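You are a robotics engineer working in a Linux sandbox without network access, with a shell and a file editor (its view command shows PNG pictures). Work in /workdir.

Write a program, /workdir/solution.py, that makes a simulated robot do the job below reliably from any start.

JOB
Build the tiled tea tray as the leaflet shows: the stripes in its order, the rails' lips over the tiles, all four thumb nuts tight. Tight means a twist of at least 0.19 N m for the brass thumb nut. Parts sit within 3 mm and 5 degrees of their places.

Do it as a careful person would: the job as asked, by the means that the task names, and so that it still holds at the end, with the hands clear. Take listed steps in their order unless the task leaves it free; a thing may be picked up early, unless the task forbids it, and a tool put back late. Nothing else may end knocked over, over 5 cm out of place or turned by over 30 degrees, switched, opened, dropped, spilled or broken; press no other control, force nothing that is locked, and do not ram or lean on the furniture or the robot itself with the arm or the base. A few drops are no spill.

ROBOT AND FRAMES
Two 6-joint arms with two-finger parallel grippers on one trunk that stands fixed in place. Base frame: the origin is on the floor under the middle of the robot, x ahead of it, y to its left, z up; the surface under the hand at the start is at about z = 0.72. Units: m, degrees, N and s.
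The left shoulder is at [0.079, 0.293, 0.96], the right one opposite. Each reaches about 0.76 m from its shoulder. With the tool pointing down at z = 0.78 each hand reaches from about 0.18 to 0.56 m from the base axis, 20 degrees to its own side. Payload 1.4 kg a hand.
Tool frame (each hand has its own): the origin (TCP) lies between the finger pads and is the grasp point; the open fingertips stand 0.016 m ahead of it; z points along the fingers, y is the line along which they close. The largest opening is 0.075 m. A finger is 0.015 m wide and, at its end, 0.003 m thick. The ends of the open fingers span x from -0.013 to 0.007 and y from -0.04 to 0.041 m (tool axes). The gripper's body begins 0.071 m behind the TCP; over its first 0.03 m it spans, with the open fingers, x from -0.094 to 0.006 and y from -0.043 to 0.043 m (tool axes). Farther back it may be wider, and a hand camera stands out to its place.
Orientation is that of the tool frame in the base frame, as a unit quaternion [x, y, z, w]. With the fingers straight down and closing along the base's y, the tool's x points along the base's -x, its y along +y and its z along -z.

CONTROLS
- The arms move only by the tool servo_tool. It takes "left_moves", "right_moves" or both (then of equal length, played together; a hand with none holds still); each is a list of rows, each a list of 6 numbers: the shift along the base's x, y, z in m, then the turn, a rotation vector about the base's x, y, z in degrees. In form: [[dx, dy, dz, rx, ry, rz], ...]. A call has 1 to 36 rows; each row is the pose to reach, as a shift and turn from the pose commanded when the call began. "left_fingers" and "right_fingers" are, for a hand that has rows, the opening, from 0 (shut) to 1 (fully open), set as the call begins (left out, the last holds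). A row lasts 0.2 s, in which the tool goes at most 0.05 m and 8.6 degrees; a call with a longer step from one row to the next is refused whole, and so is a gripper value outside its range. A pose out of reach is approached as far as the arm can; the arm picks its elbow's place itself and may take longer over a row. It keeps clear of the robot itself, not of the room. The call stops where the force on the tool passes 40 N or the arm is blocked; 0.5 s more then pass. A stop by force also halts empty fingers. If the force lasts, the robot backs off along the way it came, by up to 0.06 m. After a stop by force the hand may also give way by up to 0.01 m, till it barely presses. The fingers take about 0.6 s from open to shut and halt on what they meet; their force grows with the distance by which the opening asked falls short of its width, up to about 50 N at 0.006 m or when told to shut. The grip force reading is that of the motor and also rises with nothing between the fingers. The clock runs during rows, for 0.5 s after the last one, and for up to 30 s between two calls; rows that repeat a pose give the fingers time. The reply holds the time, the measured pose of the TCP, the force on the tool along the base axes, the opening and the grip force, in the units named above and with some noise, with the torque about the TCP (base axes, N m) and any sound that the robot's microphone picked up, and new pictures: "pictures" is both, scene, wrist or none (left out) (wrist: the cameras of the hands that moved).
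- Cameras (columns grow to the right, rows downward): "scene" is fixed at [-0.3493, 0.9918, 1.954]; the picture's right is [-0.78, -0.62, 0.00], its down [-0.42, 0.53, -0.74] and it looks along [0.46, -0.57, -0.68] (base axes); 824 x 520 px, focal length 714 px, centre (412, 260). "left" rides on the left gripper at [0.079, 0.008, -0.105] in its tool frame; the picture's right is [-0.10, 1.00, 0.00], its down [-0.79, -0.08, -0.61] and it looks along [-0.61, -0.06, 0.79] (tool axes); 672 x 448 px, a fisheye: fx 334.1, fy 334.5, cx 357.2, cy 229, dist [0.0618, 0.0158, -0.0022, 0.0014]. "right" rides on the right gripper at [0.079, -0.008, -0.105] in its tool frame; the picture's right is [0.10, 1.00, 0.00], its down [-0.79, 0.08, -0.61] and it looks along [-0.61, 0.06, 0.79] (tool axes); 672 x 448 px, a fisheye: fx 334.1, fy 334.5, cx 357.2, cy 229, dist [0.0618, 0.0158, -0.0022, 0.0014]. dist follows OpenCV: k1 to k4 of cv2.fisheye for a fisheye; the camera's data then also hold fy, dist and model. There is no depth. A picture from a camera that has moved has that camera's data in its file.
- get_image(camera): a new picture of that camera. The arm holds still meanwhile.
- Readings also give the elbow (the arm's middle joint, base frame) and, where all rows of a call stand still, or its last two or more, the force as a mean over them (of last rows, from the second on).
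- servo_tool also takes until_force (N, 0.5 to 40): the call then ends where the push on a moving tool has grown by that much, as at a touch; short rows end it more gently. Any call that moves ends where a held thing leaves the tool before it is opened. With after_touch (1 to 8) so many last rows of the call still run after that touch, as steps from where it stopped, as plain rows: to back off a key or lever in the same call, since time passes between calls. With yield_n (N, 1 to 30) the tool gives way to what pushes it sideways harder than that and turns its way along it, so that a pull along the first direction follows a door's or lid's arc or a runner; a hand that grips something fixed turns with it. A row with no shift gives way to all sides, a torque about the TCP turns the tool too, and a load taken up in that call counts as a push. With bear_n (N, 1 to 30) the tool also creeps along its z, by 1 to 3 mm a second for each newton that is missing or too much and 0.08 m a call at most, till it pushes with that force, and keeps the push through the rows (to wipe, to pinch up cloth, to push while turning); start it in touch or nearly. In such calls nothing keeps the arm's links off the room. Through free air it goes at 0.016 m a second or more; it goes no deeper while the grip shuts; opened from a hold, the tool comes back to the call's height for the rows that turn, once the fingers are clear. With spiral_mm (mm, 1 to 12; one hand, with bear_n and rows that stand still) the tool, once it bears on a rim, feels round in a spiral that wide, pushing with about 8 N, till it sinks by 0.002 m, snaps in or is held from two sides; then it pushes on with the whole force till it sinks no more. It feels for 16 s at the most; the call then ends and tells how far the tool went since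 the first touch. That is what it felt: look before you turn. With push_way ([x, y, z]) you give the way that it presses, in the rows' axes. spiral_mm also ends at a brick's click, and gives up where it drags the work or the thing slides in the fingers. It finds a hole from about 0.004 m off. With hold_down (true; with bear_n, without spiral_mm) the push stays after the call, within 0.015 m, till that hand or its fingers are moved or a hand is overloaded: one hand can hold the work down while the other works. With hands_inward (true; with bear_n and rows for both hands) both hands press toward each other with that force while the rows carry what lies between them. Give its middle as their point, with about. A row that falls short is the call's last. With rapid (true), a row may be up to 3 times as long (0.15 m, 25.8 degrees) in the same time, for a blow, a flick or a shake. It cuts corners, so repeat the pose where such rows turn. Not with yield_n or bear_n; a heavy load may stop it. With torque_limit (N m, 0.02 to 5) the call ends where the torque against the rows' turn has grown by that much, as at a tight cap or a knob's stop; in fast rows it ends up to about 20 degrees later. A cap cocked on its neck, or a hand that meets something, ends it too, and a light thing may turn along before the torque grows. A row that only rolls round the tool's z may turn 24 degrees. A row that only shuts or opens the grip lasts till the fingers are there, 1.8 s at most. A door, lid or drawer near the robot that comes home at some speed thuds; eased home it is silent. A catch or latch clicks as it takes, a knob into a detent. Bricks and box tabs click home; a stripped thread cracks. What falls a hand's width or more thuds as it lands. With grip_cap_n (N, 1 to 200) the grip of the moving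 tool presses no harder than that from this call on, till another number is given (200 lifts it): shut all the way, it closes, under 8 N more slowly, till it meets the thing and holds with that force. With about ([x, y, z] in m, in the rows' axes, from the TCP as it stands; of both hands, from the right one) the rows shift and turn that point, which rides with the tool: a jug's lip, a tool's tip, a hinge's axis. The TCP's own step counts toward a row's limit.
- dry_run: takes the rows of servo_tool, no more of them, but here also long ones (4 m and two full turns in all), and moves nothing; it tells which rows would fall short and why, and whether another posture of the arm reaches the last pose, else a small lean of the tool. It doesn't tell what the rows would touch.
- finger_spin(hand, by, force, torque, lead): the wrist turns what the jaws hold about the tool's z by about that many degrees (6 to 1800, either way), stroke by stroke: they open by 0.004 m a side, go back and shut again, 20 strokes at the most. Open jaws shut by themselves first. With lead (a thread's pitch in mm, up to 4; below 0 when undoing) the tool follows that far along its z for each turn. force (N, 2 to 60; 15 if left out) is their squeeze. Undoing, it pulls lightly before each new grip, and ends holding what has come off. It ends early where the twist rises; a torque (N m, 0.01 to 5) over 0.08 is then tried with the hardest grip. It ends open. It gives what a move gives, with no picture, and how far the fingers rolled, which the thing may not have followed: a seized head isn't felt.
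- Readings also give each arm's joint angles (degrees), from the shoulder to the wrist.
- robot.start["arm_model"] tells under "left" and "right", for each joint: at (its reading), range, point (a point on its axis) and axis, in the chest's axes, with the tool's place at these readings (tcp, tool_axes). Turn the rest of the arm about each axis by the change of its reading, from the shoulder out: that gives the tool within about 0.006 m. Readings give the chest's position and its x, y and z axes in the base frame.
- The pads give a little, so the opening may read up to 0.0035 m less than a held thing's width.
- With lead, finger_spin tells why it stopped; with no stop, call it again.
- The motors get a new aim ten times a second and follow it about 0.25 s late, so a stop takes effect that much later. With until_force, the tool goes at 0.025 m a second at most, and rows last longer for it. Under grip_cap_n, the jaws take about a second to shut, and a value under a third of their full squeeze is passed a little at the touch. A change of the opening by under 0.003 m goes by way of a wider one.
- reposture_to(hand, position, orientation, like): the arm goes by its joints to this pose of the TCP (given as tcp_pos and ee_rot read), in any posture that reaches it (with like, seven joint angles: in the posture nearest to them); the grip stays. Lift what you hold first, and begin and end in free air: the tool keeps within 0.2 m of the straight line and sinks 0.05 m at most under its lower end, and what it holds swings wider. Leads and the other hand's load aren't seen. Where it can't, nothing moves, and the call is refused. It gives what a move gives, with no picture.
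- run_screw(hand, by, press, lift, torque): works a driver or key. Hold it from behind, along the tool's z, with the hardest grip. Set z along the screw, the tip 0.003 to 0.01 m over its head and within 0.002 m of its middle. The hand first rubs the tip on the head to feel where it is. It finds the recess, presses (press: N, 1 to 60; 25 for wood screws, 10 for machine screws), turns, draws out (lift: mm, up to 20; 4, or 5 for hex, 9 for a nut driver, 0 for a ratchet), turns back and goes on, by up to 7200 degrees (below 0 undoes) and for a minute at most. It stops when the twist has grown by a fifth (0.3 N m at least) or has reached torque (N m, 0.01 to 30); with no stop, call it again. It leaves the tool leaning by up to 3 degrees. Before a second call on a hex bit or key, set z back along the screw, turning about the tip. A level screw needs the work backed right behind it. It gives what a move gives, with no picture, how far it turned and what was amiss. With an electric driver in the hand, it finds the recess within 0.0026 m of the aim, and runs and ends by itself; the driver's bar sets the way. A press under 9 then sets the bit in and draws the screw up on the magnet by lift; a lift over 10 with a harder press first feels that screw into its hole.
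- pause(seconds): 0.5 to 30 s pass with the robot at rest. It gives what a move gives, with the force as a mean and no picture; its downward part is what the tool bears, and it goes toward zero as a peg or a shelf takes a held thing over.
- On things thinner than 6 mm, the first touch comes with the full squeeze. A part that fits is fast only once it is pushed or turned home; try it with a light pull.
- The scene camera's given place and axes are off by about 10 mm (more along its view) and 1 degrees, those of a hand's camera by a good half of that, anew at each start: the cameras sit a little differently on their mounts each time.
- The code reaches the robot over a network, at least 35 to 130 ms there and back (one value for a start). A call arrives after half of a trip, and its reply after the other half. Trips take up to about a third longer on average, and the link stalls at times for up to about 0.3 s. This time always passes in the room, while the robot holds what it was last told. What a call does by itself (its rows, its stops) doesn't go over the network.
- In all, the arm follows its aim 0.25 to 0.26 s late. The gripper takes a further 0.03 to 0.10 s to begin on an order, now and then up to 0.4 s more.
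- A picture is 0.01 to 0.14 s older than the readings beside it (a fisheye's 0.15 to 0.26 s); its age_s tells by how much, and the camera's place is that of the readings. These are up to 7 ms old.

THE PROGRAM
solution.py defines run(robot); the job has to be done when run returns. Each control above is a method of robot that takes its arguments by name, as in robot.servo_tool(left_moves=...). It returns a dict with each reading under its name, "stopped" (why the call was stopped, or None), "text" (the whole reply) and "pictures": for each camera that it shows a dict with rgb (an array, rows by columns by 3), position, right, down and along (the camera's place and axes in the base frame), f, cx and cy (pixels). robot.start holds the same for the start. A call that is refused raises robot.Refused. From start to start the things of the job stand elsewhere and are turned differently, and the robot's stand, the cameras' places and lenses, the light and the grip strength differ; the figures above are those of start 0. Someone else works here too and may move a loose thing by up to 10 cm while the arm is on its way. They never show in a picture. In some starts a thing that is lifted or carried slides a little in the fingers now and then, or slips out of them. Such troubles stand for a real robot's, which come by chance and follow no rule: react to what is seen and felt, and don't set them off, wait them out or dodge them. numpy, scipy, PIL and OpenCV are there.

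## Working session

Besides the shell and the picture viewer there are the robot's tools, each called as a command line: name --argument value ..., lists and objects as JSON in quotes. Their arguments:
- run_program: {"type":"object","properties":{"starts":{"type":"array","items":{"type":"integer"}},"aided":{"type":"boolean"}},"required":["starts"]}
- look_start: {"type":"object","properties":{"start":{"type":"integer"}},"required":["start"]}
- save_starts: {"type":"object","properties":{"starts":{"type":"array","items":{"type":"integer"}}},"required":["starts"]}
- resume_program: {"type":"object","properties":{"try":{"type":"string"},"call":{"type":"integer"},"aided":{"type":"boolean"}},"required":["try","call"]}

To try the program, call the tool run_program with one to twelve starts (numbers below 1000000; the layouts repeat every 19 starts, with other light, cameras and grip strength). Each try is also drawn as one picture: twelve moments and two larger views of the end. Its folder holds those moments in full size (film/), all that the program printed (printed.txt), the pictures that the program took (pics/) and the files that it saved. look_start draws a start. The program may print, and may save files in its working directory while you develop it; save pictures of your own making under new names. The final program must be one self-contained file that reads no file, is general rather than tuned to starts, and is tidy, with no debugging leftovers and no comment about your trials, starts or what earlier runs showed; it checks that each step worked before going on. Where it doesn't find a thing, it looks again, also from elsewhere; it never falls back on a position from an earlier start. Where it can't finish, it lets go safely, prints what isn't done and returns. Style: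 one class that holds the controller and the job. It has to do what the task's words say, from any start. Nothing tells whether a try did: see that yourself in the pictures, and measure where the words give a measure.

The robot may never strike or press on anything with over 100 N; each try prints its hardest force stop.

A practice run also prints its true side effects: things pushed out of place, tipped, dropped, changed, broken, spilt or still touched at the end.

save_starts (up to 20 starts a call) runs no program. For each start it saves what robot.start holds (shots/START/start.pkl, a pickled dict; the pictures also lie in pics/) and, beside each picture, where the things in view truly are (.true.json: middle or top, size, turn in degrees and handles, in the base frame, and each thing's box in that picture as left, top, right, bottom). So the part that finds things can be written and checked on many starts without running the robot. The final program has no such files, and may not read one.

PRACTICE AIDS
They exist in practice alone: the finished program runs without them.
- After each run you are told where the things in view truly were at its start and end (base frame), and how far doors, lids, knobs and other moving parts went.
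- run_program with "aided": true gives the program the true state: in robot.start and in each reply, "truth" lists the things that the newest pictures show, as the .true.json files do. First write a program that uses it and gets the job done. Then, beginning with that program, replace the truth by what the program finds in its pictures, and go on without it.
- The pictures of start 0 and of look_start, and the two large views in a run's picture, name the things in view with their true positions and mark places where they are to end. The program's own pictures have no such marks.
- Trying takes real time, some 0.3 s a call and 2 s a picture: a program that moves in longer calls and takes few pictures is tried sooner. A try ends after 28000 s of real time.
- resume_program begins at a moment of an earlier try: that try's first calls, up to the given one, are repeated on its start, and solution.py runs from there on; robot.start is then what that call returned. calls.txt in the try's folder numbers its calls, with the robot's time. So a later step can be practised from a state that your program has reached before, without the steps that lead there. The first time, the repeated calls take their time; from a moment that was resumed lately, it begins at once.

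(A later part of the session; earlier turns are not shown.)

```bash
cd /workdir; cat src/h_job.py; cat src/z_dev.py
```

```text
    # ------------------------------------------------------------ finding lost things

    def nearest_arm(self, pose):
        return min(self.workers, key=lambda arm: self.distance(arm, pose))

    def views_of(self, place, distance, yaws=(-30, 30), at_board=None):
        """Looks at a place from different sides."""
        arm, views = self.nearest_arm(rigid(place)), []
        for yaw in yaws:
            goal = self.viewpoint(arm, place, yaw * DEG, 12 * DEG, distance)
            if goal is not None:
                reply = self.travel(arm, goal, gap=0, rest=3, picture=True)
                views.append(self.look(arm, reply, at_board=at_board))
        return views

    def search(self, name, near=None):
        """Looks for a missing part: where it was last, then all over the table."""
        way = -1 if name[0] == 'tile' else 1
        places = [] if near is None else [np.r_[near[:2], TABLE]]
        places += list(apply(self.board.pose, [(side * u, v, 0) for side in (way, -way) for u, v in (
            (0.33, -0.08), (0.1, 0.2), (0.3, 0.2), (0.44, 0.04), (0.28, 0.06), (0.08, -0.07))]))
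        for place in places:
            views = self.views_of(place, 0.24, at_board=self.over_board(rigid(place), 0.03))
            if views:
                plan = plan_view(views, rigid(place), (0.24, 0.24))
                self.parts += find_parts(views, plan, self.missing(), self.things(), self.mats)
            dbg('scan', place * 1000, 'missing', self.missing())  #dbg
            dbg_save(self, 'scan', views, place)  #dbg
            if name not in self.missing():
                return
        raise RuntimeError(f'a {name[0]} is not to be found')

    def find_board_again(self):
        """Finds the board, with all that lies on it, after it has been moved."""
        arm = self.nearest_arm(self.board.pose)
        views = [self.develop(shot) for shot in self.photograph(arm, [((0, 0), yaw, 10, 0.33) for yaw in (-35, 35)], None)]
        load = [thing for thing in self.things() if thing is not arm.held and self.over_board(thing.pose)]
        motion = find_moved(views, self.board, load)
        dbg('board again', motion is not None and mmdeg(difference(motion @ self.board.pose, self.board.pose)))  #dbg
        if motion is None:
            raise RuntimeError('the board is not to be found')
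        self.shift_board(motion)

    def put_aside(self, arm):
        """Lays the held part on the board, where the arm gets at most easily."""
        part = arm.held
        if part.kind == 'nut' or part.merit < 0.3:
            arm.grip = arm.first_grip
        spots = [spot @ turn for spot in self.staging_spots(part) for turn in symmetries(part)]
        tools = np.array(spots).reshape(-1, 4, 4) @ inverse(arm.grip)
        room = self.room(arm, tools)
        best = np.argsort(-room)[:min(60, (room > 0).sum())]
        best = best[hand_clear(tools[best], grip_width(part) + 2 * PLAY, self.others())]
        if not len(best):
            raise RuntimeError(f'there is no room to put the {part.kind} down')
        self.stage(arm, inverse(self.board.pose) @ spots[best[0]])

    def withdraw(self, arm):
        """Lifts the hand clear, with its load if it still has one."""
        if arm.held and arm.gap < grip_width(arm.held) - 0.006:
            self.lost, arm.held = arm.held, None
        if not arm.parked:
            self.move(arm, gap=0 if arm.held else arm.gap + 0.008, rest=3, grip_cap_n=200, may_stop=True)
            self.move(arm, self.lifted(arm, self.tool(arm), self.safe_height(arm)), pace=0.3)

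    def recover(self):
        """After a mishap: lifts and empties the hands, and finds again what fell or was not in its place."""
        for arm in self.workers:
            self.withdraw(arm)
        lost, self.lost = self.lost, None
        if lost is self.board:
            self.find_board_again()
        for arm in self.workers:
            if arm.held:
                self.put_aside(arm)
        if lost and lost is not self.board:
            self.parts = without(self.parts, lost)
            self.search((lost.kind, lost.colour), lost.pose[:3, 3])

    # ------------------------------------------------------------ the tiles

    def fitted(self, kind):
        return [part for part in self.parts if part.kind == kind and part.place is not None]

    def part_at(self, kind, place):
        """The part that has been fitted at the place, or None."""
        return next((part for part in self.fitted(kind) if norm((part.place - place)[:3, 3]) < MM), None)

    def choose(self, kind, colour=None):
        """The loose part of that kind that lies highest, or else nearest to an arm."""
        while True:
            parts = [part for part in self.parts if (part.kind, part.colour) == (kind, colour) and part.place is None]
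            if parts:
                return min(parts, key=lambda part: self.distance(self.nearest_arm(part.pose), part.pose)
                           - (part.pose[2, 3] > TABLE + FLOOR - MM))
            self.search((kind, colour))

    def inspect(self, parts, spots):
        """Measures parts from two sides of each spot on the board, their heights and tilts too."""
        views = sum((self.views_of(apply(self.board.pose, spot), 0.2, (-35, 35), True) for spot in spots), [])
        near = [thing for thing in self.things() if self.over_board(thing.pose)]
        for part in parts:
            part.merit = fit_seated(views, part, without(near, part))
        free = [movable(view, freedom_of(1, 1, 1, 0.3, 0.3, 0.3), self.board.pose[:3, 3]) for view in views]
        free += [movable(part, seated_freedom(part)) for part in parts]
        polish(views, near, free, widths=(2, 1.3, 1))
        for part in parts:
            part.merit = clearness(views, part, without(near, part))
            dbg('INSPECT', name_of(part), part.merit, mmdeg(self.miss(part, part.place)))  #dbg
        dbg_save(self, 'inspect', views)  #dbg

    def insert(self, arm, place):
        """No finger fits between two tiles.  So the tile comes down pitched and beside its neighbour,
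        slides to its place, and is set against the pocket's far wall; let go, its near end drops in."""
        tile, far = arm.held, -np.sign(inverse(arm.grip)[0, 0])
        crowding = [apply(inverse(self.board.pose) @ other.pose, footprint(other))[:, 0].max()
                    - (place[0, 3] - tile.size[1] / 2) for other in self.fitted('tile')]
        aside, high = 0.0035 + max([0.0] + crowding), 0.0048

        def pitched(ahead, right=0.0):
            return rigid((right, 0, 0)) @ place @ rigid((far * ahead, 0, 0)) @ dip(inverse(arm.grip))

        self.bring(arm, pitched(-0.003, aside), 0.018)
        self.look(arm, self.move(arm, self.offer(arm, pitched(-0.003, aside), high), pace=0.3, rest=3, picture=True), at_board=True)
        self.line_up(arm, pitched(-0.003), high, (1.5, 0.7, 1.4))
        end = apply(inverse(self.board.pose @ place) @ tile.pose, (far * TILE_LENGTH / 2, 0, 0))
        down = -UP * (end[2] - 0.0003)
        ahead = (self.board.pose @ place)[:3, 0] * (far * (TILE_LENGTH / 2 + 0.003) - end[0])
        shifts = [down * k / 3 for k in (1, 2, 3, 3)] + [down + ahead * k / 3 for k in (1, 2, 3, 3, 3)]
        self.look(arm, self.servo(arm, [rigid(shift) @ arm.command for shift in shifts], picture=True), firm=True)
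        self.line_up(arm, pitched(0.001), 0.0003, (1.4, 0.9, 1.8), 3)
        dbg('insert', mmdeg(self.miss(tile, pitched(0.001))))  #dbg
        tile.place = place
        self.release(arm, place, 0.003)

    def lay_tile(self, index):
        """Lays a tile in its place, and has a closer look at it unless it plainly lies well."""
        tile = self.part_at('tile', stripe_place(index))
        if tile is None:
            tile = self.choose('tile', STRIPES[index])
            self.insert(*self.fetch(tile, stripe_place(index)))
            off, tile.play = self.miss(tile, tile.place), 0.8
            dbg('TILE', index, 'merit', tile.merit, mmdeg(off))  #dbg
            if tile.merit > 0.62 and (np.abs(off[:2]) < (0.002, 0.0016)).all() and tile.pose[2, 2] > 1 - 1e-9:
                return
        self.seat_tiles([tile], [tile.place[:3, 3]])

    def seat_tiles(self, tiles, spots):
        """Sees that the tiles lie flat in the pocket, and pushes down those that ride on an edge."""
        for _ in range(4):
            self.inspect(tiles, spots)
            for tile in tiles:
                if tile.merit < 0.4 or np.abs(self.miss(tile, tile.place)[:2]).max() > 0.012:
                    self.lost = tile
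                    raise RuntimeError('a tile is not in its place')
            riding = [tile for tile in tiles if highest_side(tile)[2] > TABLE + FLOOR + 0.002]
            for tile in without(tiles, *riding):
                tile.pose = flat_pose(*tile.pose[:2, 3], TABLE + FLOOR, yaw_of(tile.pose))
            if not riding:
                return
            for tile in riding:
                foot = highest_side(tile)
                way = unit((tile.pose[:3, 3] - foot) * (1, 1, 0))
                below = ground_height(foot - np.outer((0.002, 0.005, 0.008), way), self.others(tile)).max()
                self.push(tile, foot + TILE_HEIGHT * tile.pose[:3, 2], way, 0.003, below + 0.0025)
                tile.pose = rigid(0.0015 * way) @ flat_pose(*tile.pose[:2, 3], TABLE + FLOOR, yaw_of(tile.pose))
        raise RuntimeError('a tile does not lie flat')

    def check_tiles(self):
        tiles = self.fitted('tile')
        self.seat_tiles(tiles, [(-0.07, 0, FLOOR), (0.07, 0, FLOOR)])
        for tile in tiles:
            tile.play = 0.15

    # ------------------------------------------------------------ the rails, bars and nuts

    def hole_heights(self, part, place):
        """How high the part's holes are over their seats."""
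        holes = np.outer(HOLES[part.kind], (1, 0, 0))
        return (apply(part.pose, holes) - apply(self.board.pose @ place, holes))[:, 2]

    def find_studs(self, arm, place, top, depths):
        """Lets the held part down where its holes most likely meet the studs, till all go over them
        to those depths.  Each miss tells more of where they are.  The studs' tips are top over the seat."""
        part, errors = arm.held, possible_errors(inverse(arm.grip))
        odds = np.ones(len(errors))
        for _ in range(10):
            options = errors[:300]
            along, across, turn = -options[(chances(part, errors - options[:, None], 0.5 * MM).prod(-1) @ odds).argmax()]
            aim = place @ flat_pose(along, across, 0, turn)
            self.hold_at(arm, aim, top + 0.004)
            self.line_up(arm, aim, top + 0.004, (0.7, 0.7, 1.4))
            for depth in depths:
                self.hold_at(arm, aim, top - depth, 0.07)
                over = self.hole_heights(part, place) < top - 0.4 * depth
                dbg('PECK', part.kind, 'aim', np.r_[along / MM, across / MM, turn / DEG], 'at', mmdeg(self.miss(part, place, top)),  #dbg
                    'ends', (self.hole_heights(part, place) - top) / MM, over)  #dbg
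                if not over.all():
                    break
            else:
                return aim
            likely = chances(part, errors + self.miss(part, place)[[0, 1, 5]], 0.4 * MM)
            odds *= (0.1 + np.where(over, likely, 1 - likely)).prod(-1)
        raise RuntimeError(f'the {part.kind} does not go over its studs')

    def thread(self, kind, place):
        """Lowers a rail or a bar over its two studs."""
        part = self.part_at(kind, place)
        if part is None:
            part = self.choose(kind)
            arm, place = self.fetch(part, place)
            top = STUD_TOP - place[2, 3]
            self.bring(arm, rigid(-0.025 * unit(place[:3, 3] * (1, 1, 0))) @ place, top + 0.012)
            aim = self.find_studs(arm, place, top, (0.009, top / 2 + 0.003))
            self.move(arm, self.offer(arm, aim, 0.004), pace=0.1, rest=2)
            part.place = place
            self.release(arm, place, rise=0.04)
            dbg('THREAD end', part.merit, mmdeg(self.miss(part, place)))  #dbg
        self.inspect([part], apply(part.place, np.outer(HOLES[kind], (0.85, 0, 0))))
        off = self.miss(part, part.place)
        if part.merit < 0.35 or norm(off[:2]) > 0.003 or self.hole_heights(part, part.place).max() > 0.003:
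            self.lost = part if part.merit < 0.35 else None
            part.place = None
            raise RuntimeError(f'the {kind} is not seated')
        part.pose, part.play = flat_pose(*part.pose[:2, 3], TABLE + place[2, 3], yaw_of(part.pose)), 0.3

    def set_nut(self, place):
        """Puts a nut on its stud.  A touch beside the hole first tells just how high the stud's tip is."""
        nut, top = self.choose('nut'), STUD_TOP - place[2, 3]
        arm, place = self.fetch(nut, place, top)
        self.bring(arm, place, top + 0.018)
        beside = place @ rigid(0.0052 * unit(arm.grip[1, :3] * (1, 1, 0)))
        self.hold_at(arm, beside, top + 0.004)
        self.hold_at(arm, beside, top - 0.0045, 0.07)
        felt = self.hole_heights(nut, place)[0]
        dbg('NUT reference', (felt - top) / MM, mmdeg(self.miss(nut, beside, top)))  #dbg
        self.move(arm, self.offer(arm, beside, top + 0.004), pace=0.2)
        self.find_studs(arm, place, np.clip(felt, top - 0.0025, top + 0.0025), (0.008,))
        arm.held, nut.place, nut.play = None, place, 0.6
        nut.pose = raised(self.board.pose @ place, self.hole_heights(nut, place)[0] + top - felt)
        self.move(arm, gap=grip_width(nut) + 2 * PLAY, rest=2)

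    def plan_stroke(self, nut):
        """The arm, and its grips in the order of the turn, for the longest stroke round the nut."""
        plans = []
        for arm, tilt in itertools.product(self.workers, (15, 8, 22, 0, 30)):
            outward = nut.pose[:2, 3] - arm.foot[:2, 3]
            yaws = np.arctan2(outward[1], outward[0]) - yaw_of(nut.pose) + np.linspace(80, -80, 17) * DEG
            grips = np.array([nut_grip(yaw, tilt * DEG) for yaw in yaws])
            tools = self.board.pose @ nut.place @ grips
            good = self.room(arm, tools) > 5 * DEG
            good[good] = hand_clear(tools[good], grip_width(nut) + 0.009, self.others(nut))
            plans.append(Record(arm=arm, grips=grips[longest_run(good)], tilt=tilt))
        plan = max(plans, key=lambda plan: len(plan.grips) - abs(plan.tilt - 14) / 8 + 2 * (not plan.arm.parked))
        if len(plan.grips) < 3:
            raise RuntimeError('the nut is out of reach')
        dbg('STROKE', plan.arm.side, plan.tilt, len(plan.grips))  #dbg
        return plan.arm, plan.grips

    def swing(self, arm, nut, goal, gap, **options):
        """Sets the fingers, then takes the hand quickly round the nut to that grip."""
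        turn = wrap(yaw_of(nut.pose @ goal) - yaw_of(self.tool(arm)))
        count = int(abs(turn) / (20 * DEG)) + 1
        commands = [self.reading_for(arm, nut.pose @ about(2, turn * (index / count - 1)) @ goal) for index in range(count + 1)]
        return self.servo(arm, [arm.command] * 2 + commands + commands[-1:], gap, rapid=True, **options)

    def gauge_nut(self, arm, nut, reply):
        """How high the nut on its stud still is over its seat."""
        view = self.look(arm, reply, at_board=True)
        height = self.hole_heights(nut, nut.place)[0]
        nut.merit = clearness([view], nut, [])
        dbg('NUT', nut.merit, mmdeg(self.miss(nut, nut.place))[:3])  #dbg
        nut.pose = raised(self.board.pose @ nut.place, max(height, 0))
        return height

    def twist_tight(self, arm, nut, grips, torque):
        """Turns the nut slowly with a firm grip.  Tells whether it takes the torque."""
        start = nut.pose @ grips[max(len(grips) // 2 - 2, 0)]
        self.move(arm, start, rest=2)
        self.correct(arm, start)
        self.move(arm, gap=0, grip_cap_n=40, rest=4)
        angles = np.arange(1, min(36, 10 * len(grips) - 10)) * DEG
        reply = self.servo(arm, [nudged(arm.command, np.r_[0, 0, 0, -angle * UP], self.read_point(arm, nut.pose[:3, 3]))
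                                 for angle in angles], torque_limit=torque, may_stop=True)
        dbg('TWIST', torque, reply['stopped'], reply[arm.side + '_moment'])  #dbg
        self.move(arm, gap=grip_width(nut) + 0.008, grip_cap_n=200, rest=3)
        return 'torque' in (reply['stopped'] or '')

    def run_down(self, arm, nut, grips):
        """Spins the nut with a light grip till it resists or sinks no more, then twists it tight."""
        heights, resists = [], False
        for _ in range(MOST_STROKES):
            reply = self.swing(arm, nut, grips[0], grip_width(nut) + 0.008, picture=True)
            heights.append(self.gauge_nut(arm, nut, reply))
            stalled = len(heights) > 4 and np.mean(heights[-5:-3]) - np.mean(heights[-2:]) < 0.0003
            if (resists or stalled) and heights[-1] < 0.004:
                resists = False
                if self.twist_tight(arm, nut, grips, TIGHT):
                    return
                heights = heights[-1:]
            else:
                goal = raised(grips[-1], -0.0015 * (len(heights) < 4 and heights[-1] > 0.005))
                resists = self.swing(arm, nut, goal, 0.018, grip_cap_n=16, torque_limit=0.1, may_stop=True)['stopped']
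        raise RuntimeError('a nut does not get tight')

    def screw(self, place):
        """Sets a nut on its stud and turns it tight."""
        if self.part_at('nut', place) is None:
            self.set_nut(place)
        nut = self.part_at('nut', place)
        arm, grips = self.plan_stroke(nut)
        middle = grips[len(grips) // 2]
        reply = self.travel(arm, raised(nut.pose @ middle, 0.016), gap=grip_width(nut) + 2 * PLAY, rest=3, picture=True)
        self.gauge_nut(arm, nut, reply)
        if nut.merit < 0.3:
            self.lost = nut
            raise RuntimeError('a nut has left its stud')
        self.move(arm, nut.pose @ middle, pace=0.3)
        self.run_down(arm, nut, grips)
        dbg_nut(self, arm, nut, grips)  #dbg
        self.gauge_nut(arm, nut, self.move(arm, raised(self.tool(arm), HOVER), pace=0.4, rest=3, picture=True))
        nut.play = 0.3

    # ------------------------------------------------------------ the job

    def steps(self):
        """The leaflet's steps: what each one is, and the method and arguments that do it."""
        steps = [(f'tile {index + 1}', self.lay_tile, index) for index in range(len(STRIPES))]
        steps += [('the check of the tiles', self.check_tiles)]
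        steps += [(f'the {name} rail', self.thread, 'rail', flat_pose(0, v * STUD_V, FRAME_TOP, np.pi * (v > 0)))
                  for name, v in (('front', -1), ('back', 1))]
        steps += [(f'the {name} bar', self.thread, 'bar', flat_pose(u * STUD_U, 0, FRAME_TOP + RAIL_HEIGHT, np.pi / 2))
                  for name, u in (('left', -1), ('right', 1))]
        seats = [flat_pose(u, v, FRAME_TOP + RAIL_HEIGHT + BAR_HEIGHT, 0) for u, v in STUDS]
        return steps + [(f'nut {index + 1}', self.screw, seat) for index, seat in enumerate(seats)]

    def persist(self, step, *arguments):
        """Does a step, and again after each mishap, up to a limit."""
        for attempt in range(ATTEMPTS):
            try:
                if attempt:
                    self.recover()
                return step(*arguments)
            except (RuntimeError, self.robot.Refused) as error:
                dbg('TROUBLE', error)  #dbg
                trouble = error
        raise RuntimeError(trouble)

    def build(self):
        self.survey()
        self.carry_on(range(21))

    def carry_on(self, indices):
        for index in indices:
            name, *step = self.steps()[index]
            dbg('STEP', index, name)  #dbg
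            dbg_save(self, 'step%d' % index)  #dbg
            self.persist(*step)
        for arm in self.workers:
            self.park(arm)


# ---- development harness
import pickle as _pk, time as _tm, os as _os, traceback as _tb
np.set_printoptions(suppress=True, precision=1, linewidth=200)
_S = Record(calls=0, t=0.0, log=None, live=False, truth=None, wall=_tm.time())
RESUME = None
MAIN = None


def _fmt(a):
    if isinstance(a, (float, np.floating)): return '%.2f' % a
    if isinstance(a, np.ndarray) and a.dtype.kind == 'f': return '[' + ' '.join('%.1f' % v for v in a.ravel()) + ']'
    return str(a)


def dbg(*a):
    line = '%4d %6.1f ' % (_S.calls, _S.t) + ' '.join(_fmt(x) for x in a)
    if _S.live: _S.log.write(line + '\n'); _S.log.flush()
    elif _S.log: print(line)


def mmdeg(step): return np.asarray(step) / np.repeat([MM, DEG], 3)
def name_of(p): return p.kind + '-' + p.colour if getattr(p, 'colour', None) else p.kind
def where(p): return np.r_[p[:3, 3] * 1000, yaw_of(p) / DEG]


def dbg_servo(self, arm, reply):
    dbg('   .', arm.side[0], where(arm.read @ DOWN), 'lag', mmdeg(difference(arm.read, arm.command)), 'F', arm.force, 'Mz %.2f' % reply[arm.side + '_moment'][2], 'G %.0f' % reply[arm.side + '_finger_force'], 'gap %.1f' % (arm.gap * 1000),
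        reply['stopped'] or '', 'OOR' if 'out of reach' in reply['text'] else '', 'PIC' if reply.get('pictures') else '',
        [l for l in reply['text'].split('\n') if 'sound' in l.lower() or 'hear' in l.lower()] or '')


def dbg_plan(part, plan):
    g = plan.grip @ DOWN
    dbg('PLAN', name_of(part), where(part.pose), plan.arm.side, 'cost', plan.cost, 'off', plan.grip[0, 3] / MM, 'rot', cv2.Rodrigues(g[:3, :3])[0].ravel() / DEG,
        'spot', None if plan.spot is None else where(plan.spot))


def dbg_nut(self, arm, nut, grips): pass


def dbg_look(self, arm, view, old, focus, near, share, firm):
    tool = self.tool(arm); raw = true_tool(arm.foot, arm.errors, arm.read)
    msg = ['firm' if firm else 'look', mmdeg(difference(tool, old)), 'fix', mmdeg(difference(tool, raw)), 'share', share]
    if focus: msg += ['focus', focus.merit, where(focus.pose), 'tilt', np.arccos(min(focus.pose[2, 2], 1)) / DEG]
    if arm.held:
        g = inverse(arm.grip)
        msg += ['held', arm.held.merit, g[:3, 3] / MM, cv2.Rodrigues((g @ about(2, np.pi * (g[0, 0] > 0)) @ DOWN)[:3, :3])[0].ravel() / DEG]
    dbg(*msg)
    if _S.live:
        with open('looks.pkl', 'ab') as f:
            _pk.dump((_S.calls, arm.side, view.pose, arm.wood, tool, arm.gap, [(t.kind, t.colour, t.pose) for t in self.things()]), f)


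def dbg_fit(m): dbg('fit rms', len(m), np.sqrt((mmdeg(m) ** 2).mean(0)) * 10, '(x0.1)')


def dbg_save(self, name, *extra):
    if _S.live:
        _os.makedirs('st', exist_ok=True)
        state = {k: v for k, v in vars(self).items() if k != 'robot'}
        _pk.dump((_S.calls, state, extra), open('st/%04d_%s.pkl' % (_S.calls, name), 'wb'))


class _Spy:
    def __init__(self, robot):
        self.r, self.start, self.Refused = robot, robot.start, robot.Refused
        self.f = open('replies.pkl', 'wb')
        self.keep('start', {}, robot.start)

    def keep(self, name, k, r):
        slim = dict(r)
        slim['pictures'] = {c: dict(p, rgb=cv2.imencode('.png', np.asarray(p['rgb']), [cv2.IMWRITE_PNG_COMPRESSION, 1])[1]) for c, p in (r.get('pictures') or {}).items()}
        _pk.dump((_S.calls, name, k, slim), self.f); self.f.flush()
        _S.t = r.get('t', _S.t)
        if r.get('truth'): _S.truth = r['truth']

    def __getattr__(self, name):
        def call(**k):
            r = getattr(self.r, name)(**k)
            _S.calls += 1
            self.keep(name, k, r)
            return r
        return call


def run(robot):
    _S.live, _S.log, _S.wall = True, open('log.txt', 'w'), _tm.time()
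    cv2.setNumThreads(1)
    if RESUME:
        _S.calls, state, _ = _pk.load(open(RESUME, 'rb'))
        b = TrayBuilder.__new__(TrayBuilder)
        vars(b).update(state)
        b.robot = _Spy(robot)
    else:
        b = TrayBuilder(_Spy(robot))
    try:
        (MAIN or TrayBuilder.build)(b)
    except Exception:
        dbg(_tb.format_exc()); print(_tb.format_exc()[-600:])
    dbg_save(b, 'end')
    print('calls', _S.calls, 't', _S.t, 'wall', round(_tm.time() - _S.wall), 'cpu', round(_tm.process_time()))
```

```bash
cd /workdir; cat src/e_search.py
```

```text
# ---------------------------------------------------------------- finding things on the table

PLAN_STEP, CLUTTER_HEIGHT = 0.002, 0.085


def plan_view(views, origin, half, z=TABLE + 0.014, step=PLAN_STEP):
    """The log colours of a level square round the origin's pose, blended from the views."""
    grid = apply(flat_pose(*origin[:2, 3], z, yaw_of(origin)), ground_grid(-np.array(half), half, 0.0, step))
    total, weights = np.zeros(grid.shape, np.float32), np.zeros(grid.shape[:2], np.float32)
    for view in views:
        pixels, sight = project(view, grid), view.pose[:3, 3] - grid
        weight = sample(view.clear, pixels, True) * (sight[..., 2] / (sight * sight).sum(-1)) ** 4
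        total += weight[..., None] * log_colour(balanced(view, sample(view.image, pixels)))
        weights += weight
    return Record(colour=total / np.maximum(weights, 1e-9)[..., None], seen=weights > 0, grid=grid)


def turned(plan, image, angle):
    """The image turned so that the direction at that angle runs along its rows; also a function
    from a place in it to the point on the table."""
    rows, columns = image.shape[:2]
    c, s = np.cos(angle), np.sin(angle)
    size = np.array([abs(c) * rows + abs(s) * columns, abs(s) * rows + abs(c) * columns]).astype(int)
    matrix = np.array([[s, c], [c, -s]])
    matrix = np.c_[matrix, np.array([columns, rows]) / 2 - matrix @ size / 2]
    image = cv2.warpAffine(image, matrix, tuple(size.tolist()), flags=cv2.INTER_LINEAR | cv2.WARP_INVERSE_MAP)
    corner = plan.grid[0, 0]
    axes = np.array([plan.grid[0, 1] - corner, plan.grid[1, 0] - corner])
    return image, lambda row, column: corner + np.stack([column, row, np.ones_like(row)], -1) @ matrix.T @ axes


def peaks_of(score, floor, count):
    rows, columns = np.nonzero((score > floor) & (score >= cv2.dilate(score, np.ones((7, 7)))))
    order = np.argsort(-score[rows, columns])[:count]
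    return rows[order], columns[order]


def find_board(views, origin, half):
    """The board's rough pose, its front toward the robot, or None."""
    step = 0.006
    plan = plan_view(views, origin, half, TABLE + FRAME_TOP, step)
    walnut = np.minimum(1.5 * walnut_in(plan.colour), 1) * plan.seen
    wood = likeness(plan.colour, (0, 0, 0), (0.6, 0.06, 0.12)) * plan.seen
    best, pose = 0.4, None
    for angle in np.arange(0, np.pi, 4 * DEG):
        image, place = turned(plan, np.dstack([walnut, 0.3 * wood - walnut]).astype(np.float32), angle)
        inner, outer = cv2.blur(image, (55, 31)), cv2.blur(image[..., 1], (63, 39))
        score = inner[..., 0] + (outer * 63 * 39 - inner[..., 1] * 55 * 31) / (63 * 39 - 55 * 31)
        if score.max() > best:
            best, middle = score.max(), place(*np.unravel_index(score.argmax(), score.shape))
            pose = flat_pose(*middle[:2], TABLE, angle + yaw_of(origin))
    if pose is not None and pose[:2, 1] @ pose[:2, 3] < 0:
        pose = pose @ about(2, np.pi)
    return pose


def block(kind, pose, boxes):
    return Record(kind=kind, pose=pose, boxes=np.array(boxes))


def find_mats(plan):
    """The green mats, as things with a pose and a box."""
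    green = (likeness(plan.colour, COLOURS['mat'], (0.6, 0.07, 0.12)) > 0.3).astype(np.uint8) * plan.seen
    green = cv2.morphologyEx(green, cv2.MORPH_OPEN, np.ones((2, 2)))
    count, labels = cv2.connectedComponents(cv2.dilate(green, np.ones((19, 19))))
    mats = []
    for label in range(1, count):
        points = plan.grid[(labels == label) & (green > 0)][:, :2]
        if len(points) * PLAN_STEP ** 2 > 0.01:
            middle, size, angle = cv2.minAreaRect(points.astype(np.float32))
            mats.append(block('mat', flat_pose(*middle, TABLE, angle * DEG),
                              [box(size[0] / 2 - MM, size[1] / 2 - MM, 0, MAT_HEIGHT)]))
    return mats


def find_clutter(plan, board, things):
    """Whatever else stands beside or behind the kit, as rows of boxes."""
    bare = likeness(cv2.blur(plan.colour, (3, 3)), (-0.1, 0, -0.03), (0.9, 0.05, 0.055)) > 0.25
    local = apply(inverse(board.pose), plan.grid)
    other = ~bare & plan.seen & (local[..., 1] > -0.07)
    other &= (ground_height(plan.grid.reshape(-1, 3), things, 0.006) == TABLE).reshape(other.shape)
    other = (cv2.blur(other.astype(np.float32), (7, 7)) > 0.5).astype(np.uint8)
    other = cv2.morphologyEx(other, cv2.MORPH_OPEN, np.ones((19, 19)), borderValue=0)
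    count, labels = cv2.connectedComponents(other)
    clutter = []
    for label in range(1, count):
        u, v = local[labels == label][:, :2].T
        bands = np.floor((v - v.min()) / 0.01)
        if len(u) * PLAN_STEP ** 2 > 0.004:
            clutter.append(block('clutter', board.pose, [
                [(u[bands == k].min(), v[bands == k].min(), 0), (u[bands == k].max(), v[bands == k].max(), CLUTTER_HEIGHT)]
                for k in np.unique(bands)]))
    return clutter


def find_strips(plan, shapes):
    """Guesses at where strips of each (length, width) lie, as rows of score, x, y, yaw and colour.
    A strip needs a step of colour along both sides and at both ends."""
    scale = np.float32([1, 4, 2.5])
    image = plan.colour * scale
    heading = np.arctan2(*(plan.grid[1, 0] - plan.grid[0, 0])[1::-1])
    guesses = {shape: [np.zeros((0, 7))] for shape in shapes}
    for angle in np.arange(0, np.pi, 3 * DEG) if shapes else ():
        colour, place = turned(plan, image, angle)
        streaks, bands = cv2.blur(colour, (31, 1))[:, ::2], cv2.blur(colour, (2, 5))[:, ::2]
        sides = ((np.roll(streaks, 1, 0) - np.roll(streaks, -1, 0)) ** 2) @ np.ones(3, np.float32)
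        ends = ((np.roll(bands, 1, 1) - np.roll(bands, -1, 1)) ** 2) @ np.ones(3, np.float32)
        sides, ends = (np.log(0.05 + g / (g + 0.008)) for g in (sides, cv2.dilate(ends, np.ones((1, 2)))))
        for length, width in shapes:
            end, piece = round(length / 4 / PLAN_STEP), round((length / 2 - 0.035) / 2 / PLAN_STEP)
            low, high = int(width / 2 / PLAN_STEP), round(width / PLAN_STEP) - int(width / 2 / PLAN_STEP)
            loose = (sides + cv2.dilate(sides, np.ones((3, 1)))) / 2
            pair = np.roll(loose, low, 0) + np.roll(loose, -high, 0)
            score = pair + sum(np.roll(term, way * shift, 1)
                               for term, shift in ((pair, piece), (ends, end)) for way in (-1, 1))
            rows, columns = peaks_of(score, -6.5, 60)
            spots = np.clip(columns[:, None] + np.linspace(-piece, piece, 5).astype(int), 0, score.shape[1] - 1)
            inside = np.median(streaks[rows[:, None], spots], 1) / scale
            guesses[length, width].append(np.c_[score[rows, columns], place(rows, 2 * columns)[:, :2],
                                                np.full(len(rows), heading + angle), inside])
    return {shape: np.vstack(rows) for shape, rows in guesses.items()}


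def find_discs(plan):
    """Places, best first, where a brass patch of a nut's size lies."""
    brass = likeness(plan.colour, COLOURS['brass'], (0.9, 0.3, 0.45)) * np.clip(-plan.colour[..., 2] / 0.4, 0, 1)
    brass = (brass * plan.seen).astype(np.float32)
    score = cv2.GaussianBlur(brass, (0, 0), 3) - cv2.GaussianBlur(brass, (0, 0), 9)
    return plan.grid[peaks_of(score, 0.12, 30)][:, :2]


def ground_height(points, things, margin=0.0):
    """The height of what lies under each point; the things count as wider by the margin."""
    heights = np.full(len(points), TABLE)
    if not len(points):
        return heights
    middle = points[:, :2].mean(0)
    radius = norm(points[:, :2] - middle).max() + 2 * margin
    for thing in things:
        if norm(thing.pose[:2, 3] - middle) > radius + norm(np.abs(thing.boxes).max((0, 1))):
            continue
        local = apply(inverse(thing.pose), points)
        for low, high in thing.boxes:
            over = ((local[:, :2] > low[:2] - margin) & (local[:, :2] < high[:2] + margin)).all(1)
            if over.any():
                local[:, 2] = high[2]
                heights = np.where(over, np.maximum(heights, apply(thing.pose, local)[:, 2]), heights)
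    return heights


def resting_pose(part, x, y, yaw, things, margin=0.0):
    """How the part lies there: on the two places that carry it, on both sides of its middle."""
    pose = flat_pose(x, y, TABLE, yaw)
    if part.kind == 'nut':
        return flat_pose(x, y, ground_height(pose[None, :3, 3], things, margin)[0], yaw)
    along = np.linspace(-0.49, 0.49, 40) * part.size[0]
    spots = np.vstack([np.c_[along, np.full(40, side * part.size[1]), 0 * along] for side in (-0.3, 0.3)])
    heights = ground_height(apply(pose, spots), things, margin).reshape(2, 40).max(0)
    slopes = (heights[20:] - heights[:20, None]) / (along[20:] - along[:20, None])
    middles = heights[20:] - slopes * along[20:]
    pair = np.unravel_index(middles.argmax(), middles.shape)
    return flat_pose(x, y, middles[pair], yaw) @ about(1, -np.arctan(slopes[pair]))


def settle_part(part, things):
    """Takes the scatter out of a part's height and tilt, if it lies level on the things."""
    rest = resting_pose(part, *part.pose[:2, 3], yaw_of(part.pose), things, -0.002)
    step = difference(rest, part.pose)
    if rest[2, 2] > 0.9999 and abs(step[2]) < 0.003 and norm(step[3:]) < max(3 * DEG, 0.003 / part.size[0]):
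        part.pose = rest


def part_freedom(part):
    """How a part may differ from its pose; one that lies level stays so."""
    if part.kind == 'nut' and part.place is not None:
        return freedom_of(0.3, 0.3, 1.5, 0, 0, 0)
    play, tilted = part.play, part.pose[2, 2] < 1 - 1e-9
    turn = 0 if part.kind == 'nut' else 0.06 * play / part.size[0]
    return freedom_of(play, play, 0.5 * tilted, 0.6 * tilted, 0.3 * tilted, turn, axes=part.pose)


def top_colours(views, part, others):
    """Log colours of the part's top, one row for each spot and view."""
    spots = ground_grid(-0.4 * part.size, 0.41 * part.size, part.size[2], 0.006)[:, :3].reshape(-1, 3)
    spots, rows = apply(part.pose, spots), [np.zeros((0, 3))]
    for view in views:
        pixels = project(view, spots)
        shown = (sample(view.clear, pixels, True) > 0) & ~hidden(spots, view.pose[:3, 3], [part, *others])
        rows.append(log_colour(balanced(view, sample(view.image, pixels)))[shown])
    return np.vstack(rows)


def colour_name(colours, names):
    """The name that fits the colours best.  Glare only adds blue, so the yellower spots count."""
    if not len(colours):
        return None
    typical = np.r_[np.median(colours[:, :2], 0), np.percentile(colours[:, 2], 25)]
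    return max(names, key=lambda name: likeness(typical, COLOURS[name], (0.6, 0.09, 0.14)))


def clearness(views, part, others):
    """From 0 to 1: how clearly the part shows in the views where it is thought to lie."""
    groups = support(views, part, others)
    if 0 not in groups or groups[0][1] < 8:
        return 0.0
    if part.kind == 'nut':
        return groups[0][0]
    ends = [share for group, (share, count) in groups.items() if group > 0 and count >= 3]
    return float(np.sqrt(groups[0][0] * np.mean(ends or [0.3])))


def shift_to_edges(views, part, others, freedom, reach, pivot=None):
    edges = [edge for edge in (measure(view, part, others, reach) for view in views) if edge]
    if edges:
        pivot = part.pose[:3, 3] if pivot is None else pivot
        part.pose = nudged(part.pose, search_step(edges, pivot, freedom, reach), pivot)


def fit_loose(views, part, under, others, spread=4.0, reach=9):
    """Fits a part that lies about where its pose says, on those things.  Returns how clearly it shows."""
    def rest(margin):
        return resting_pose(part, *part.pose[:2, 3], yaw_of(part.pose), under, margin)

    def fit(pose, spread, tilt=0.0):
        part.pose, turn = pose, 0 if part.kind == 'nut' else 0.07 * spread / part.size[0]
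        for share in (1.0, 0.3)[:1 + (tilt > 0)]:
            shift_to_edges(views, part, others, share * freedom_of(
                spread, spread * 0.7, 0.4 + tilt / 3, tilt, tilt, turn, axes=pose), reach)
        if part.kind != 'nut':
            shift_to_edges(views, part, others, freedom_of(2 * spread, 0, 0, 0, 0, 0, axes=part.pose), 2 * reach)
        freedom = freedom_of(2, 2, 0.5 + tilt / 4, 1.5 + tilt / 3, 0.4 + tilt / 3, turn > 0, axes=part.pose)
        polish(views, [part], [movable(part, freedom)], others, (1.5, 1.1))
        return clearness(views, part, others) - 0.06 * (tilt > 0), part.pose

    tries = [fit(part.pose, spread)]
    if part.kind == 'rail' and part.place is None:
        tries.append(fit(part.pose @ flat_pose(0, 0.005, 0, np.pi), spread / 2))
    rests = [rest(margin) for margin in (0.005, -0.005)]
    if not np.allclose(*rests, atol=0.003) or abs(rests[0][2, 3] - part.pose[2, 3]) > 0.001:
        tries += [fit(pose, spread / 2) for pose in rests]
    if part.kind == 'nut' and np.ptp([rest(margin)[2, 3] for margin in (-0.012, 0.014)]) > 0.002:
        tries += [fit(pose, spread / 2, 12.0) for pose in rests]
    merit, part.pose = max(tries, key=lambda attempt: attempt[0])
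    return merit


def best_views(views, point, count=4):
    """The views that show the point best."""
    def merit(view):
        around = point + np.array([(0.04, 0, 0), (-0.04, 0, 0), (0, 0.04, 0), (0, -0.04, 0), (0, 0, 0)])
        sight = view.pose[:3, 3] - point
        return sample(view.clear, project(view, around), True).mean() ** 2 * sight[2] / (sight @ sight)

    return [view for view in sorted(views, key=merit, reverse=True)[:count] if merit(view) > 0]


def overlap(part, other):
    """The share of the part's middle line that lies within the other part."""
    line = np.linspace(-0.45, 0.45, 15)[:, None] * (part.size[0], 0, 0) + (0, 0, part.size[2] / 2)
    local = apply(inverse(other.pose) @ part.pose, line) - (0, 0, other.size[2] / 2)
    return (np.abs(local) < other.size / 2 + (0, 0.002, 0.001)).all(1).mean()


def guess_places(plan, wanted, known):
    """For each wanted (kind, colour), the likeliest places apart from the known parts: (name, x, y, yaw)."""
    sizes = {name: tuple(make_part(*name).size[:2]) for name in sorted(set(wanted), key=KIT.index)}
    strips = find_strips(plan, {size for name, size in sizes.items() if name[0] != 'nut'})
    guesses = []
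    for name, size in sizes.items():
        if name[0] == 'nut':
            places = np.array([(x, y, 0) for x, y in find_discs(plan)]).reshape(-1, 3)
        else:
            spread = (0.6, 0.25, 0.5) if name[0] == 'bar' else (0.6, 0.08, 0.17)
            like = likeness(strips[size][:, 4:], COLOURS[name[1] or 'walnut'], spread)
            order = np.argsort(-strips[size][:, 0] - np.log(like + 1e-9))
            places = strips[size][order[like[order] > 0.1], 1:4]
        loose = [part for part in known if part.kind != 'board' and part.place is None]
        places = places[ground_height(places * (1, 1, 0), loose) == TABLE]
        for rank in range(5 + 2 * wanted.count(name) + 6 * (len(sizes) < 3)):
            if len(places):
                guesses.append((rank, name, *places[0]))
                step = places - places[0]
                places = places[(norm(step[:, :2]) > 0.015) | (np.abs(wrap(step[:, 2], np.pi)) > 12 * DEG)]
    return [guess[1:] for guess in sorted(guesses, key=lambda guess: guess[0])]


def fit_guess(views, name, x, y, yaw, known, mats):
    """The part of that shape that lies about there, with the colour that it shows, or None."""
    part, views = make_part(*name), best_views(views, np.array([x, y, TABLE + 0.01]))
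    part.pose = resting_pose(part, x, y, yaw, mats + known) @ rigid((0, -0.0025 * (part.kind == 'rail'), 0))
    merit = fit_loose(views, part, mats + known, known)
    if merit < 0.4:
        return None
    own = {'tile': [colour for colour in WIDTHS if WIDTHS[colour] == part.size[1]], 'nut': ['brass']}
    own = own.get(part.kind, ['walnut'])
    colour = colour_name(top_colours(views, part, known), own + ['mat', 'walnut', 'beige'])
    if colour not in own:
        return None
    part = make_part(part.kind, colour if part.kind == 'tile' else None, part.pose)
    part.merit = merit
    return part


def find_parts(views, plan, wanted, known, mats):
    """Finds as many as it can of the wanted (kind, colour) pairs, apart from the known parts."""
    found = []
    for name, x, y, yaw in guess_places(plan, wanted, known):
        sure = [part for part in found if part.merit > 0.6]
        guess = make_part(*name)
        guess.pose = resting_pose(guess, x, y, yaw, mats + known)
        if (sum((part.kind, part.colour) == name for part in sure) < wanted.count(name) + (name[0] == 'bar')
                and all(overlap(guess, part) < 0.3 or part.size[0] < guess.size[0] for part in sure)):
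            found += filter(None, [fit_guess(views, name, x, y, yaw, known, mats)])
    chosen, wanted = [], list(wanted)
    for part in sorted(found, key=lambda part: -part.merit - 0.5 * (part.kind == 'rail')):
        if (part.kind, part.colour) in wanted and all(overlap(part, other) < 0.3 for other in chosen + known):
            wanted.remove((part.kind, part.colour))
            chosen.append(part)
    return chosen


def align_views(views, board, parts):
    """Fits the views and the parts to one another.  Returns each view's information matrix."""
    freedom = freedom_of(5, 5, 5, 1, 1, 1)
    free = [movable(view, freedom) for view in views]
    for view in views:
        edges = [edge for edge in (measure(view, part, [], 9) for part in (board, *parts)) if edge]
        if edges:
            pivot = np.vstack([edge.points for edge in edges]).mean(0)
            view.pose = nudged(view.pose, -search_step(edges, pivot, freedom_of(3, 3, 2, 0.4, 0.4, 0.4), 9), pivot)
    free += [movable(part, freedom_of(4, 4, 0.4, 0.5, 0.3, 1.5, axes=part.pose)) for part in parts]
    information, scale = polish(views, [board, *parts], free, widths=(3, 2, 1.3)), np.linalg.inv(freedom)
    return [scale.T @ information[k:k + 6, k:k + 6] @ scale for k in range(0, 6 * len(views), 6)]


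def find_moved(views, board, load):
    """The motion of a board that has been moved with its load, or None."""
    shape, origin, best = tuple(board.size[:2]), board.pose, (0.45, None)
    guesses = find_strips(plan_view(views, origin, (0.3, 0.24), TABLE + FRAME_TOP), [shape])[shape]
    for _, x, y, yaw in guesses[np.argsort(-guesses[:, 0])[:12], :4]:
        motion = flat_pose(x, y, TABLE, yaw_of(origin) + wrap(yaw - yaw_of(origin), np.pi)) @ inverse(origin)
        view = Record(**dict(vars(views[0]), pose=inverse(motion) @ views[0].pose))
        share = register(view, load, load, freedom_of(6, 6, 1, 0.2, 0.2, 2), origin[:3, 3], 14) or 0.0
        if share > best[0]:
            moved = views[0].pose @ inverse(view.pose) @ origin
            best = share, flat_pose(*moved[:2, 3], TABLE, yaw_of(moved)) @ inverse(origin)
    return best[1]


def seated_freedom(part):
    return freedom_of(1.5, 1, 1, 1 if part.kind == 'tile' else 0.3, 0.14 / part.size[0], 0.5, axes=part.pose)


def fit_seated(views, part, others):
    """Fits a part that should lie flat but may ride on something with a side or an end.
    Returns how clearly it shows."""
    start, tries = part.pose, []
    lifts = [(0, 0, 0)] + [(0, way, 0.004) for way in (-1, 1)] + [(1, way, 0.009) for way in (-1, 1) if part.kind == 'tile']
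    for axis, way, lift in lifts:
        low = -way * part.size[axis] / 2 * np.eye(3)[axis]
        turn = np.cross(-unit(low), UP) * np.arcsin(lift / part.size[axis])
        part.pose = start @ nudged(np.eye(4), np.r_[0, 0, 0, turn], low)
        shift_to_edges(views, part, others, seated_freedom(part) * (1.5 if lift else 0.7), 9)
        polish(views, [part], [movable(part, seated_freedom(part))], others, (1.5, 1.1))
        tries.append((clearness(views, part, others) - 0.03 * (lift > 0), part.pose))
        if tries[0][0] > 0.7:
            break
    merit, part.pose = max(tries, key=lambda attempt: attempt[0])
    return merit


def highest_side(part):
    """The middle of that lower edge of the part which lies highest."""
    middles = apply(part.pose, np.array([(1, 0, 0), (-1, 0, 0), (0, 1, 0), (0, -1, 0)]) * part.size / 2)
    return middles[middles[:, 2].argmax()]
```

```bash
cd /workdir; cat w/mock.py; cat w/m_all.sh; cat w/k1.py; cat w/x7.py
```

```text
"kinematic stand-in: checks control flow and planning only.  python w/mock.py world.pkl [steps] [quiet]"
from lib import *
import lib
G=vars(lib)
class Mock:
    class Refused(Exception): pass
    def __init__(s,b): s.b=b; s.cmd={k:a.command for k,a in b.arms.items()}; s.gap={k:a.gap for k,a in b.arms.items()}; s.t=0; s.n=0; s.pics=0
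    def reply(s,text='',pic=None,stopped=None):
        r=dict(stopped=stopped,text=text,t=s.t,pictures={})
        for k,P in s.cmd.items():
            v=cv2.Rodrigues(P[:3,:3])[0].ravel(); a=norm(v)
            r[k+'_tcp_pos']=P[:3,3]; r[k+'_ee_rot']=np.r_[unit(v)*np.sin(a/2),np.cos(a/2)]; r[k+'_finger_gap']=s.gap[k]; r[k+'_force']=[0,0,0]; r[k+'_moment']=[0,0,0]; r[k+'_finger_force']=0
            if pic: r['pictures'][k]=dict(rgb=np.full((448,672,3),128,np.uint8),f=334.,fy=334.,cx=336,cy=224,dist=[.06,.015,0,0])
        s.n+=1; s.pics+=bool(pic); S.calls=s.n; S.t=s.t
        return r
    def servo_tool(s,**k):
        stopped=None
        for side in SIDES:
            rows=k.get(side+'_moves')
            if rows is None: continue
            assert 0<len(rows)<=36
            P0=prev=s.cmd[side]; m=3 if k.get('rapid') else 1
            for row in rows:
                P=nudged(P0,np.array(row)*np.repeat([1,DEG],3)); d=difference(P,prev); prev=P
                if norm(d[:3])>.05*m or norm(d[3:])>8.6*DEG*m: raise s.Refused('step %s'%mmdeg(d))
                arm=s.b.arms[side]
                if joint_room(backward(inverse(arm.foot)@P))<-8.1*DEG: print('OOR row')
                tool=true_tool(arm.foot,arm.errors,P)
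                if CHECK and not arm.held and not hand_clear((arm.fix@tool)[None],min(s.gap[side],k.get(side+'_fingers',1)*.075)+.003*(s.gap[side]>.01),[t for t in s.b.others() if t.kind!='nut' and t.kind!='tile' or 0])[0]: print('HIT?',s.n,where(tool))
            s.cmd[side]=P; s.t+=.2*len(rows)+.6
            if side+'_fingers' in k:
                g=k[side+'_fingers']*.075; tool=true_tool(arm.foot,arm.errors,P); tip=apply(arm.fix@tool,(0,0,TIP-.002))
                if side+'_fingers' in k and len(rows)>2: tip0=apply(arm.fix@true_tool(arm.foot,arm.errors,P0),(0,0,TIP-.002))
                else: tip0=tip
                for p in s.b.parts:
                    q=apply(inverse(p.pose),tip0)
                    if abs(q[0])<p.size[0]/2 and abs(q[1])<.006 and 0<q[2]<p.size[2] and s.gap[side]>grip_width(p)-.002:
                        g=max(g,grip_width(p)-.0007)
                        if k.get('torque_limit') and p.kind=='nut':
                            z=(s.b.board.pose@p.place)[2,3]; p.pose=raised(p.pose,-min(.0006,p.pose[2,3]-z))
                            if p.pose[2,3]-z<1e-4: stopped='torque'
                s.gap[side]=g
            elif k.get('torque_limit'): stopped='torque'
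        return s.reply(pic=k.get('pictures'),stopped=stopped)
CHECK=os.environ.get('CHECK')
def fit_loose(views,part,*a,**k): return .8
def polish(views,parts,free,*a,**k): return np.eye(sum(f[1].shape[1] for f in free))
G.update(clearness=lambda *a:.8,fit_loose=fit_loose,fit_seated=lambda *a:.8,register=lambda *a:.8,polish=polish,shift_to_edges=lambda *a,**k:None,measure=lambda *a:None,dbg_look=lambda *a:None,dbg_servo=lambda *a:None,mask_hand=lambda *a:None,mask_part=lambda *a:None)
def world(path):
    st=pickle.load(open(path,'rb')); st=st[1] if isinstance(st,tuple) else st
    b=TrayBuilder.__new__(TrayBuilder); vars(b).update(st); b.lost=None
    for i,p in enumerate(b.parts):
        b.parts[i]=make_part(p.kind,p.colour,p.pose); b.parts[i].place=getattr(p,'place',None)
    for a in b.arms.values(): a.sure_fix=a.fix=np.eye(4)
    b.board=make_part('board',pose=b.board.pose); b.robot=Mock(b); return b
if __name__=='__main__':
    S.log=True
    b=world(sys.argv[1]); t=time.time()
    try: b.carry_on(eval(sys.argv[2]) if len(sys.argv)>2 else range(21))
    finally: print('calls',b.robot.n,'pics',b.robot.pics,'sim',b.robot.t,'cpu',time.time()-t)
for l in "$@"; do echo "== $l $(CHECK=1 python w/mock.py w/world$l.pkl 2>&1 | grep -E 'TROUBLE|Error|calls|OOR|HIT' | cut -c1-150 | awk '{c[$1 $3 $4]++; if(c[$1 $3 $4]<3) print}' | head -8)"; done
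from mock import *
def sketch(b,extra=(),scale=900,x0=0.2,x1=0.85,y0=-0.25,y1=0.6,hi=()):
    im=np.full((int((x1-x0)*scale),int((y1-y0)*scale),3),235,np.uint8)
    px=lambda p:np.round(np.c_[(y1-p[:,1]),(x1-p[:,0])]*scale*16).astype(np.int32)
    for t in b.mats+b.clutter+b.things():
        col={'mat':(120,160,110),'clutter':(180,180,250),'board':(70,90,130),'tile':(250,250,250),'rail':(50,70,110),'bar':(50,70,110),'nut':(0,190,230)}[t.kind]
        if any(t is h for h in hi): col=(0,0,255)
        for lo,h in t.boxes:
            q=px(apply(t.pose,[(lo[0],lo[1],0),(h[0],lo[1],0),(h[0],h[1],0),(lo[0],h[1],0)])); cv2.fillConvexPoly(im,q,col,cv2.LINE_AA,4)
            if t.kind=='tile': cv2.polylines(im,[q],True,(0,0,0),1,cv2.LINE_AA,4)
    for a in b.workers:
        for r in (.6,.65,.7): cv2.circle(im,tuple(px(a.foot[None,:3,3])[0].tolist()),int(r*scale*16),(255,0,0) if a.side=='left' else (200,0,200),1,cv2.LINE_AA,4)
    for line,col in extra: cv2.polylines(im,[px(np.array(line))],False,col,2,cv2.LINE_AA,4)
    return im
if __name__=='__main__':
    ims=[]
    for L in (0,1,5,11,12,15,17,3,16):
        b=world('w/world%d.pkl'%L); hi=[]
        for p in b.parts:
            if p.kind=='tile' and b.distance(b.nearest_arm(p.pose),p.pose)>.52:
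                if b.plan_carry(p,b.board.pose@stripe_place(5)) is None: hi.append(p)
        im=sketch(b,hi=hi,scale=700,**(dict(y0=-.6,y1=.25) if L==1 else {})); cv2.putText(im,str(L),(5,25),0,1,(0,0,0),2); ims.append(im)
        print(L,[(name_of(p),where(p.pose).round().tolist(),round(np.arccos(p.pose[2,2])/DEG)) for p in hi])
    cv2.imwrite('w/a.png',mont(ims,3))
_start = int(_os.getcwd().split('start')[-1]) if 'start' in _os.getcwd() else 0
_TILES = _start in (63, 71, 75, 67, 73)
if not _TILES:
    def level_spot(part, x, y, yaw, things):
        pose = flat_pose(x, y, 0, yaw)
        spots = footprint(part, 0.009)
        heights = ground_height(apply(pose, spots), things)
        pose[2, 3] = heights.max()
        carried = spots[heights > pose[2, 3] - 0.001, :2]
        needed = np.minimum(part.size[:2] * (0.25, 0.4) + 0.004, 0.06) if part.kind != 'nut' else part.size[:2] / 2
        if (carried.max(0) > needed).all() and (carried.min(0) < -needed).all() and len(carried) > 0.06 * len(spots):
            return pose
        return None


def dbg_nut(self, arm, nut, grips):
    if _start % 2 == 0 and len(self.fitted('nut')) == 2:
        for torque in (0.35, 0.5, 0.7, 1.0):
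            self.twist_tight(arm, nut, grips, torque)


def MAIN(b):
    b.survey()
    b.carry_on(range(13) if _TILES else (13, 14, 15, 16, 18, 19))
```

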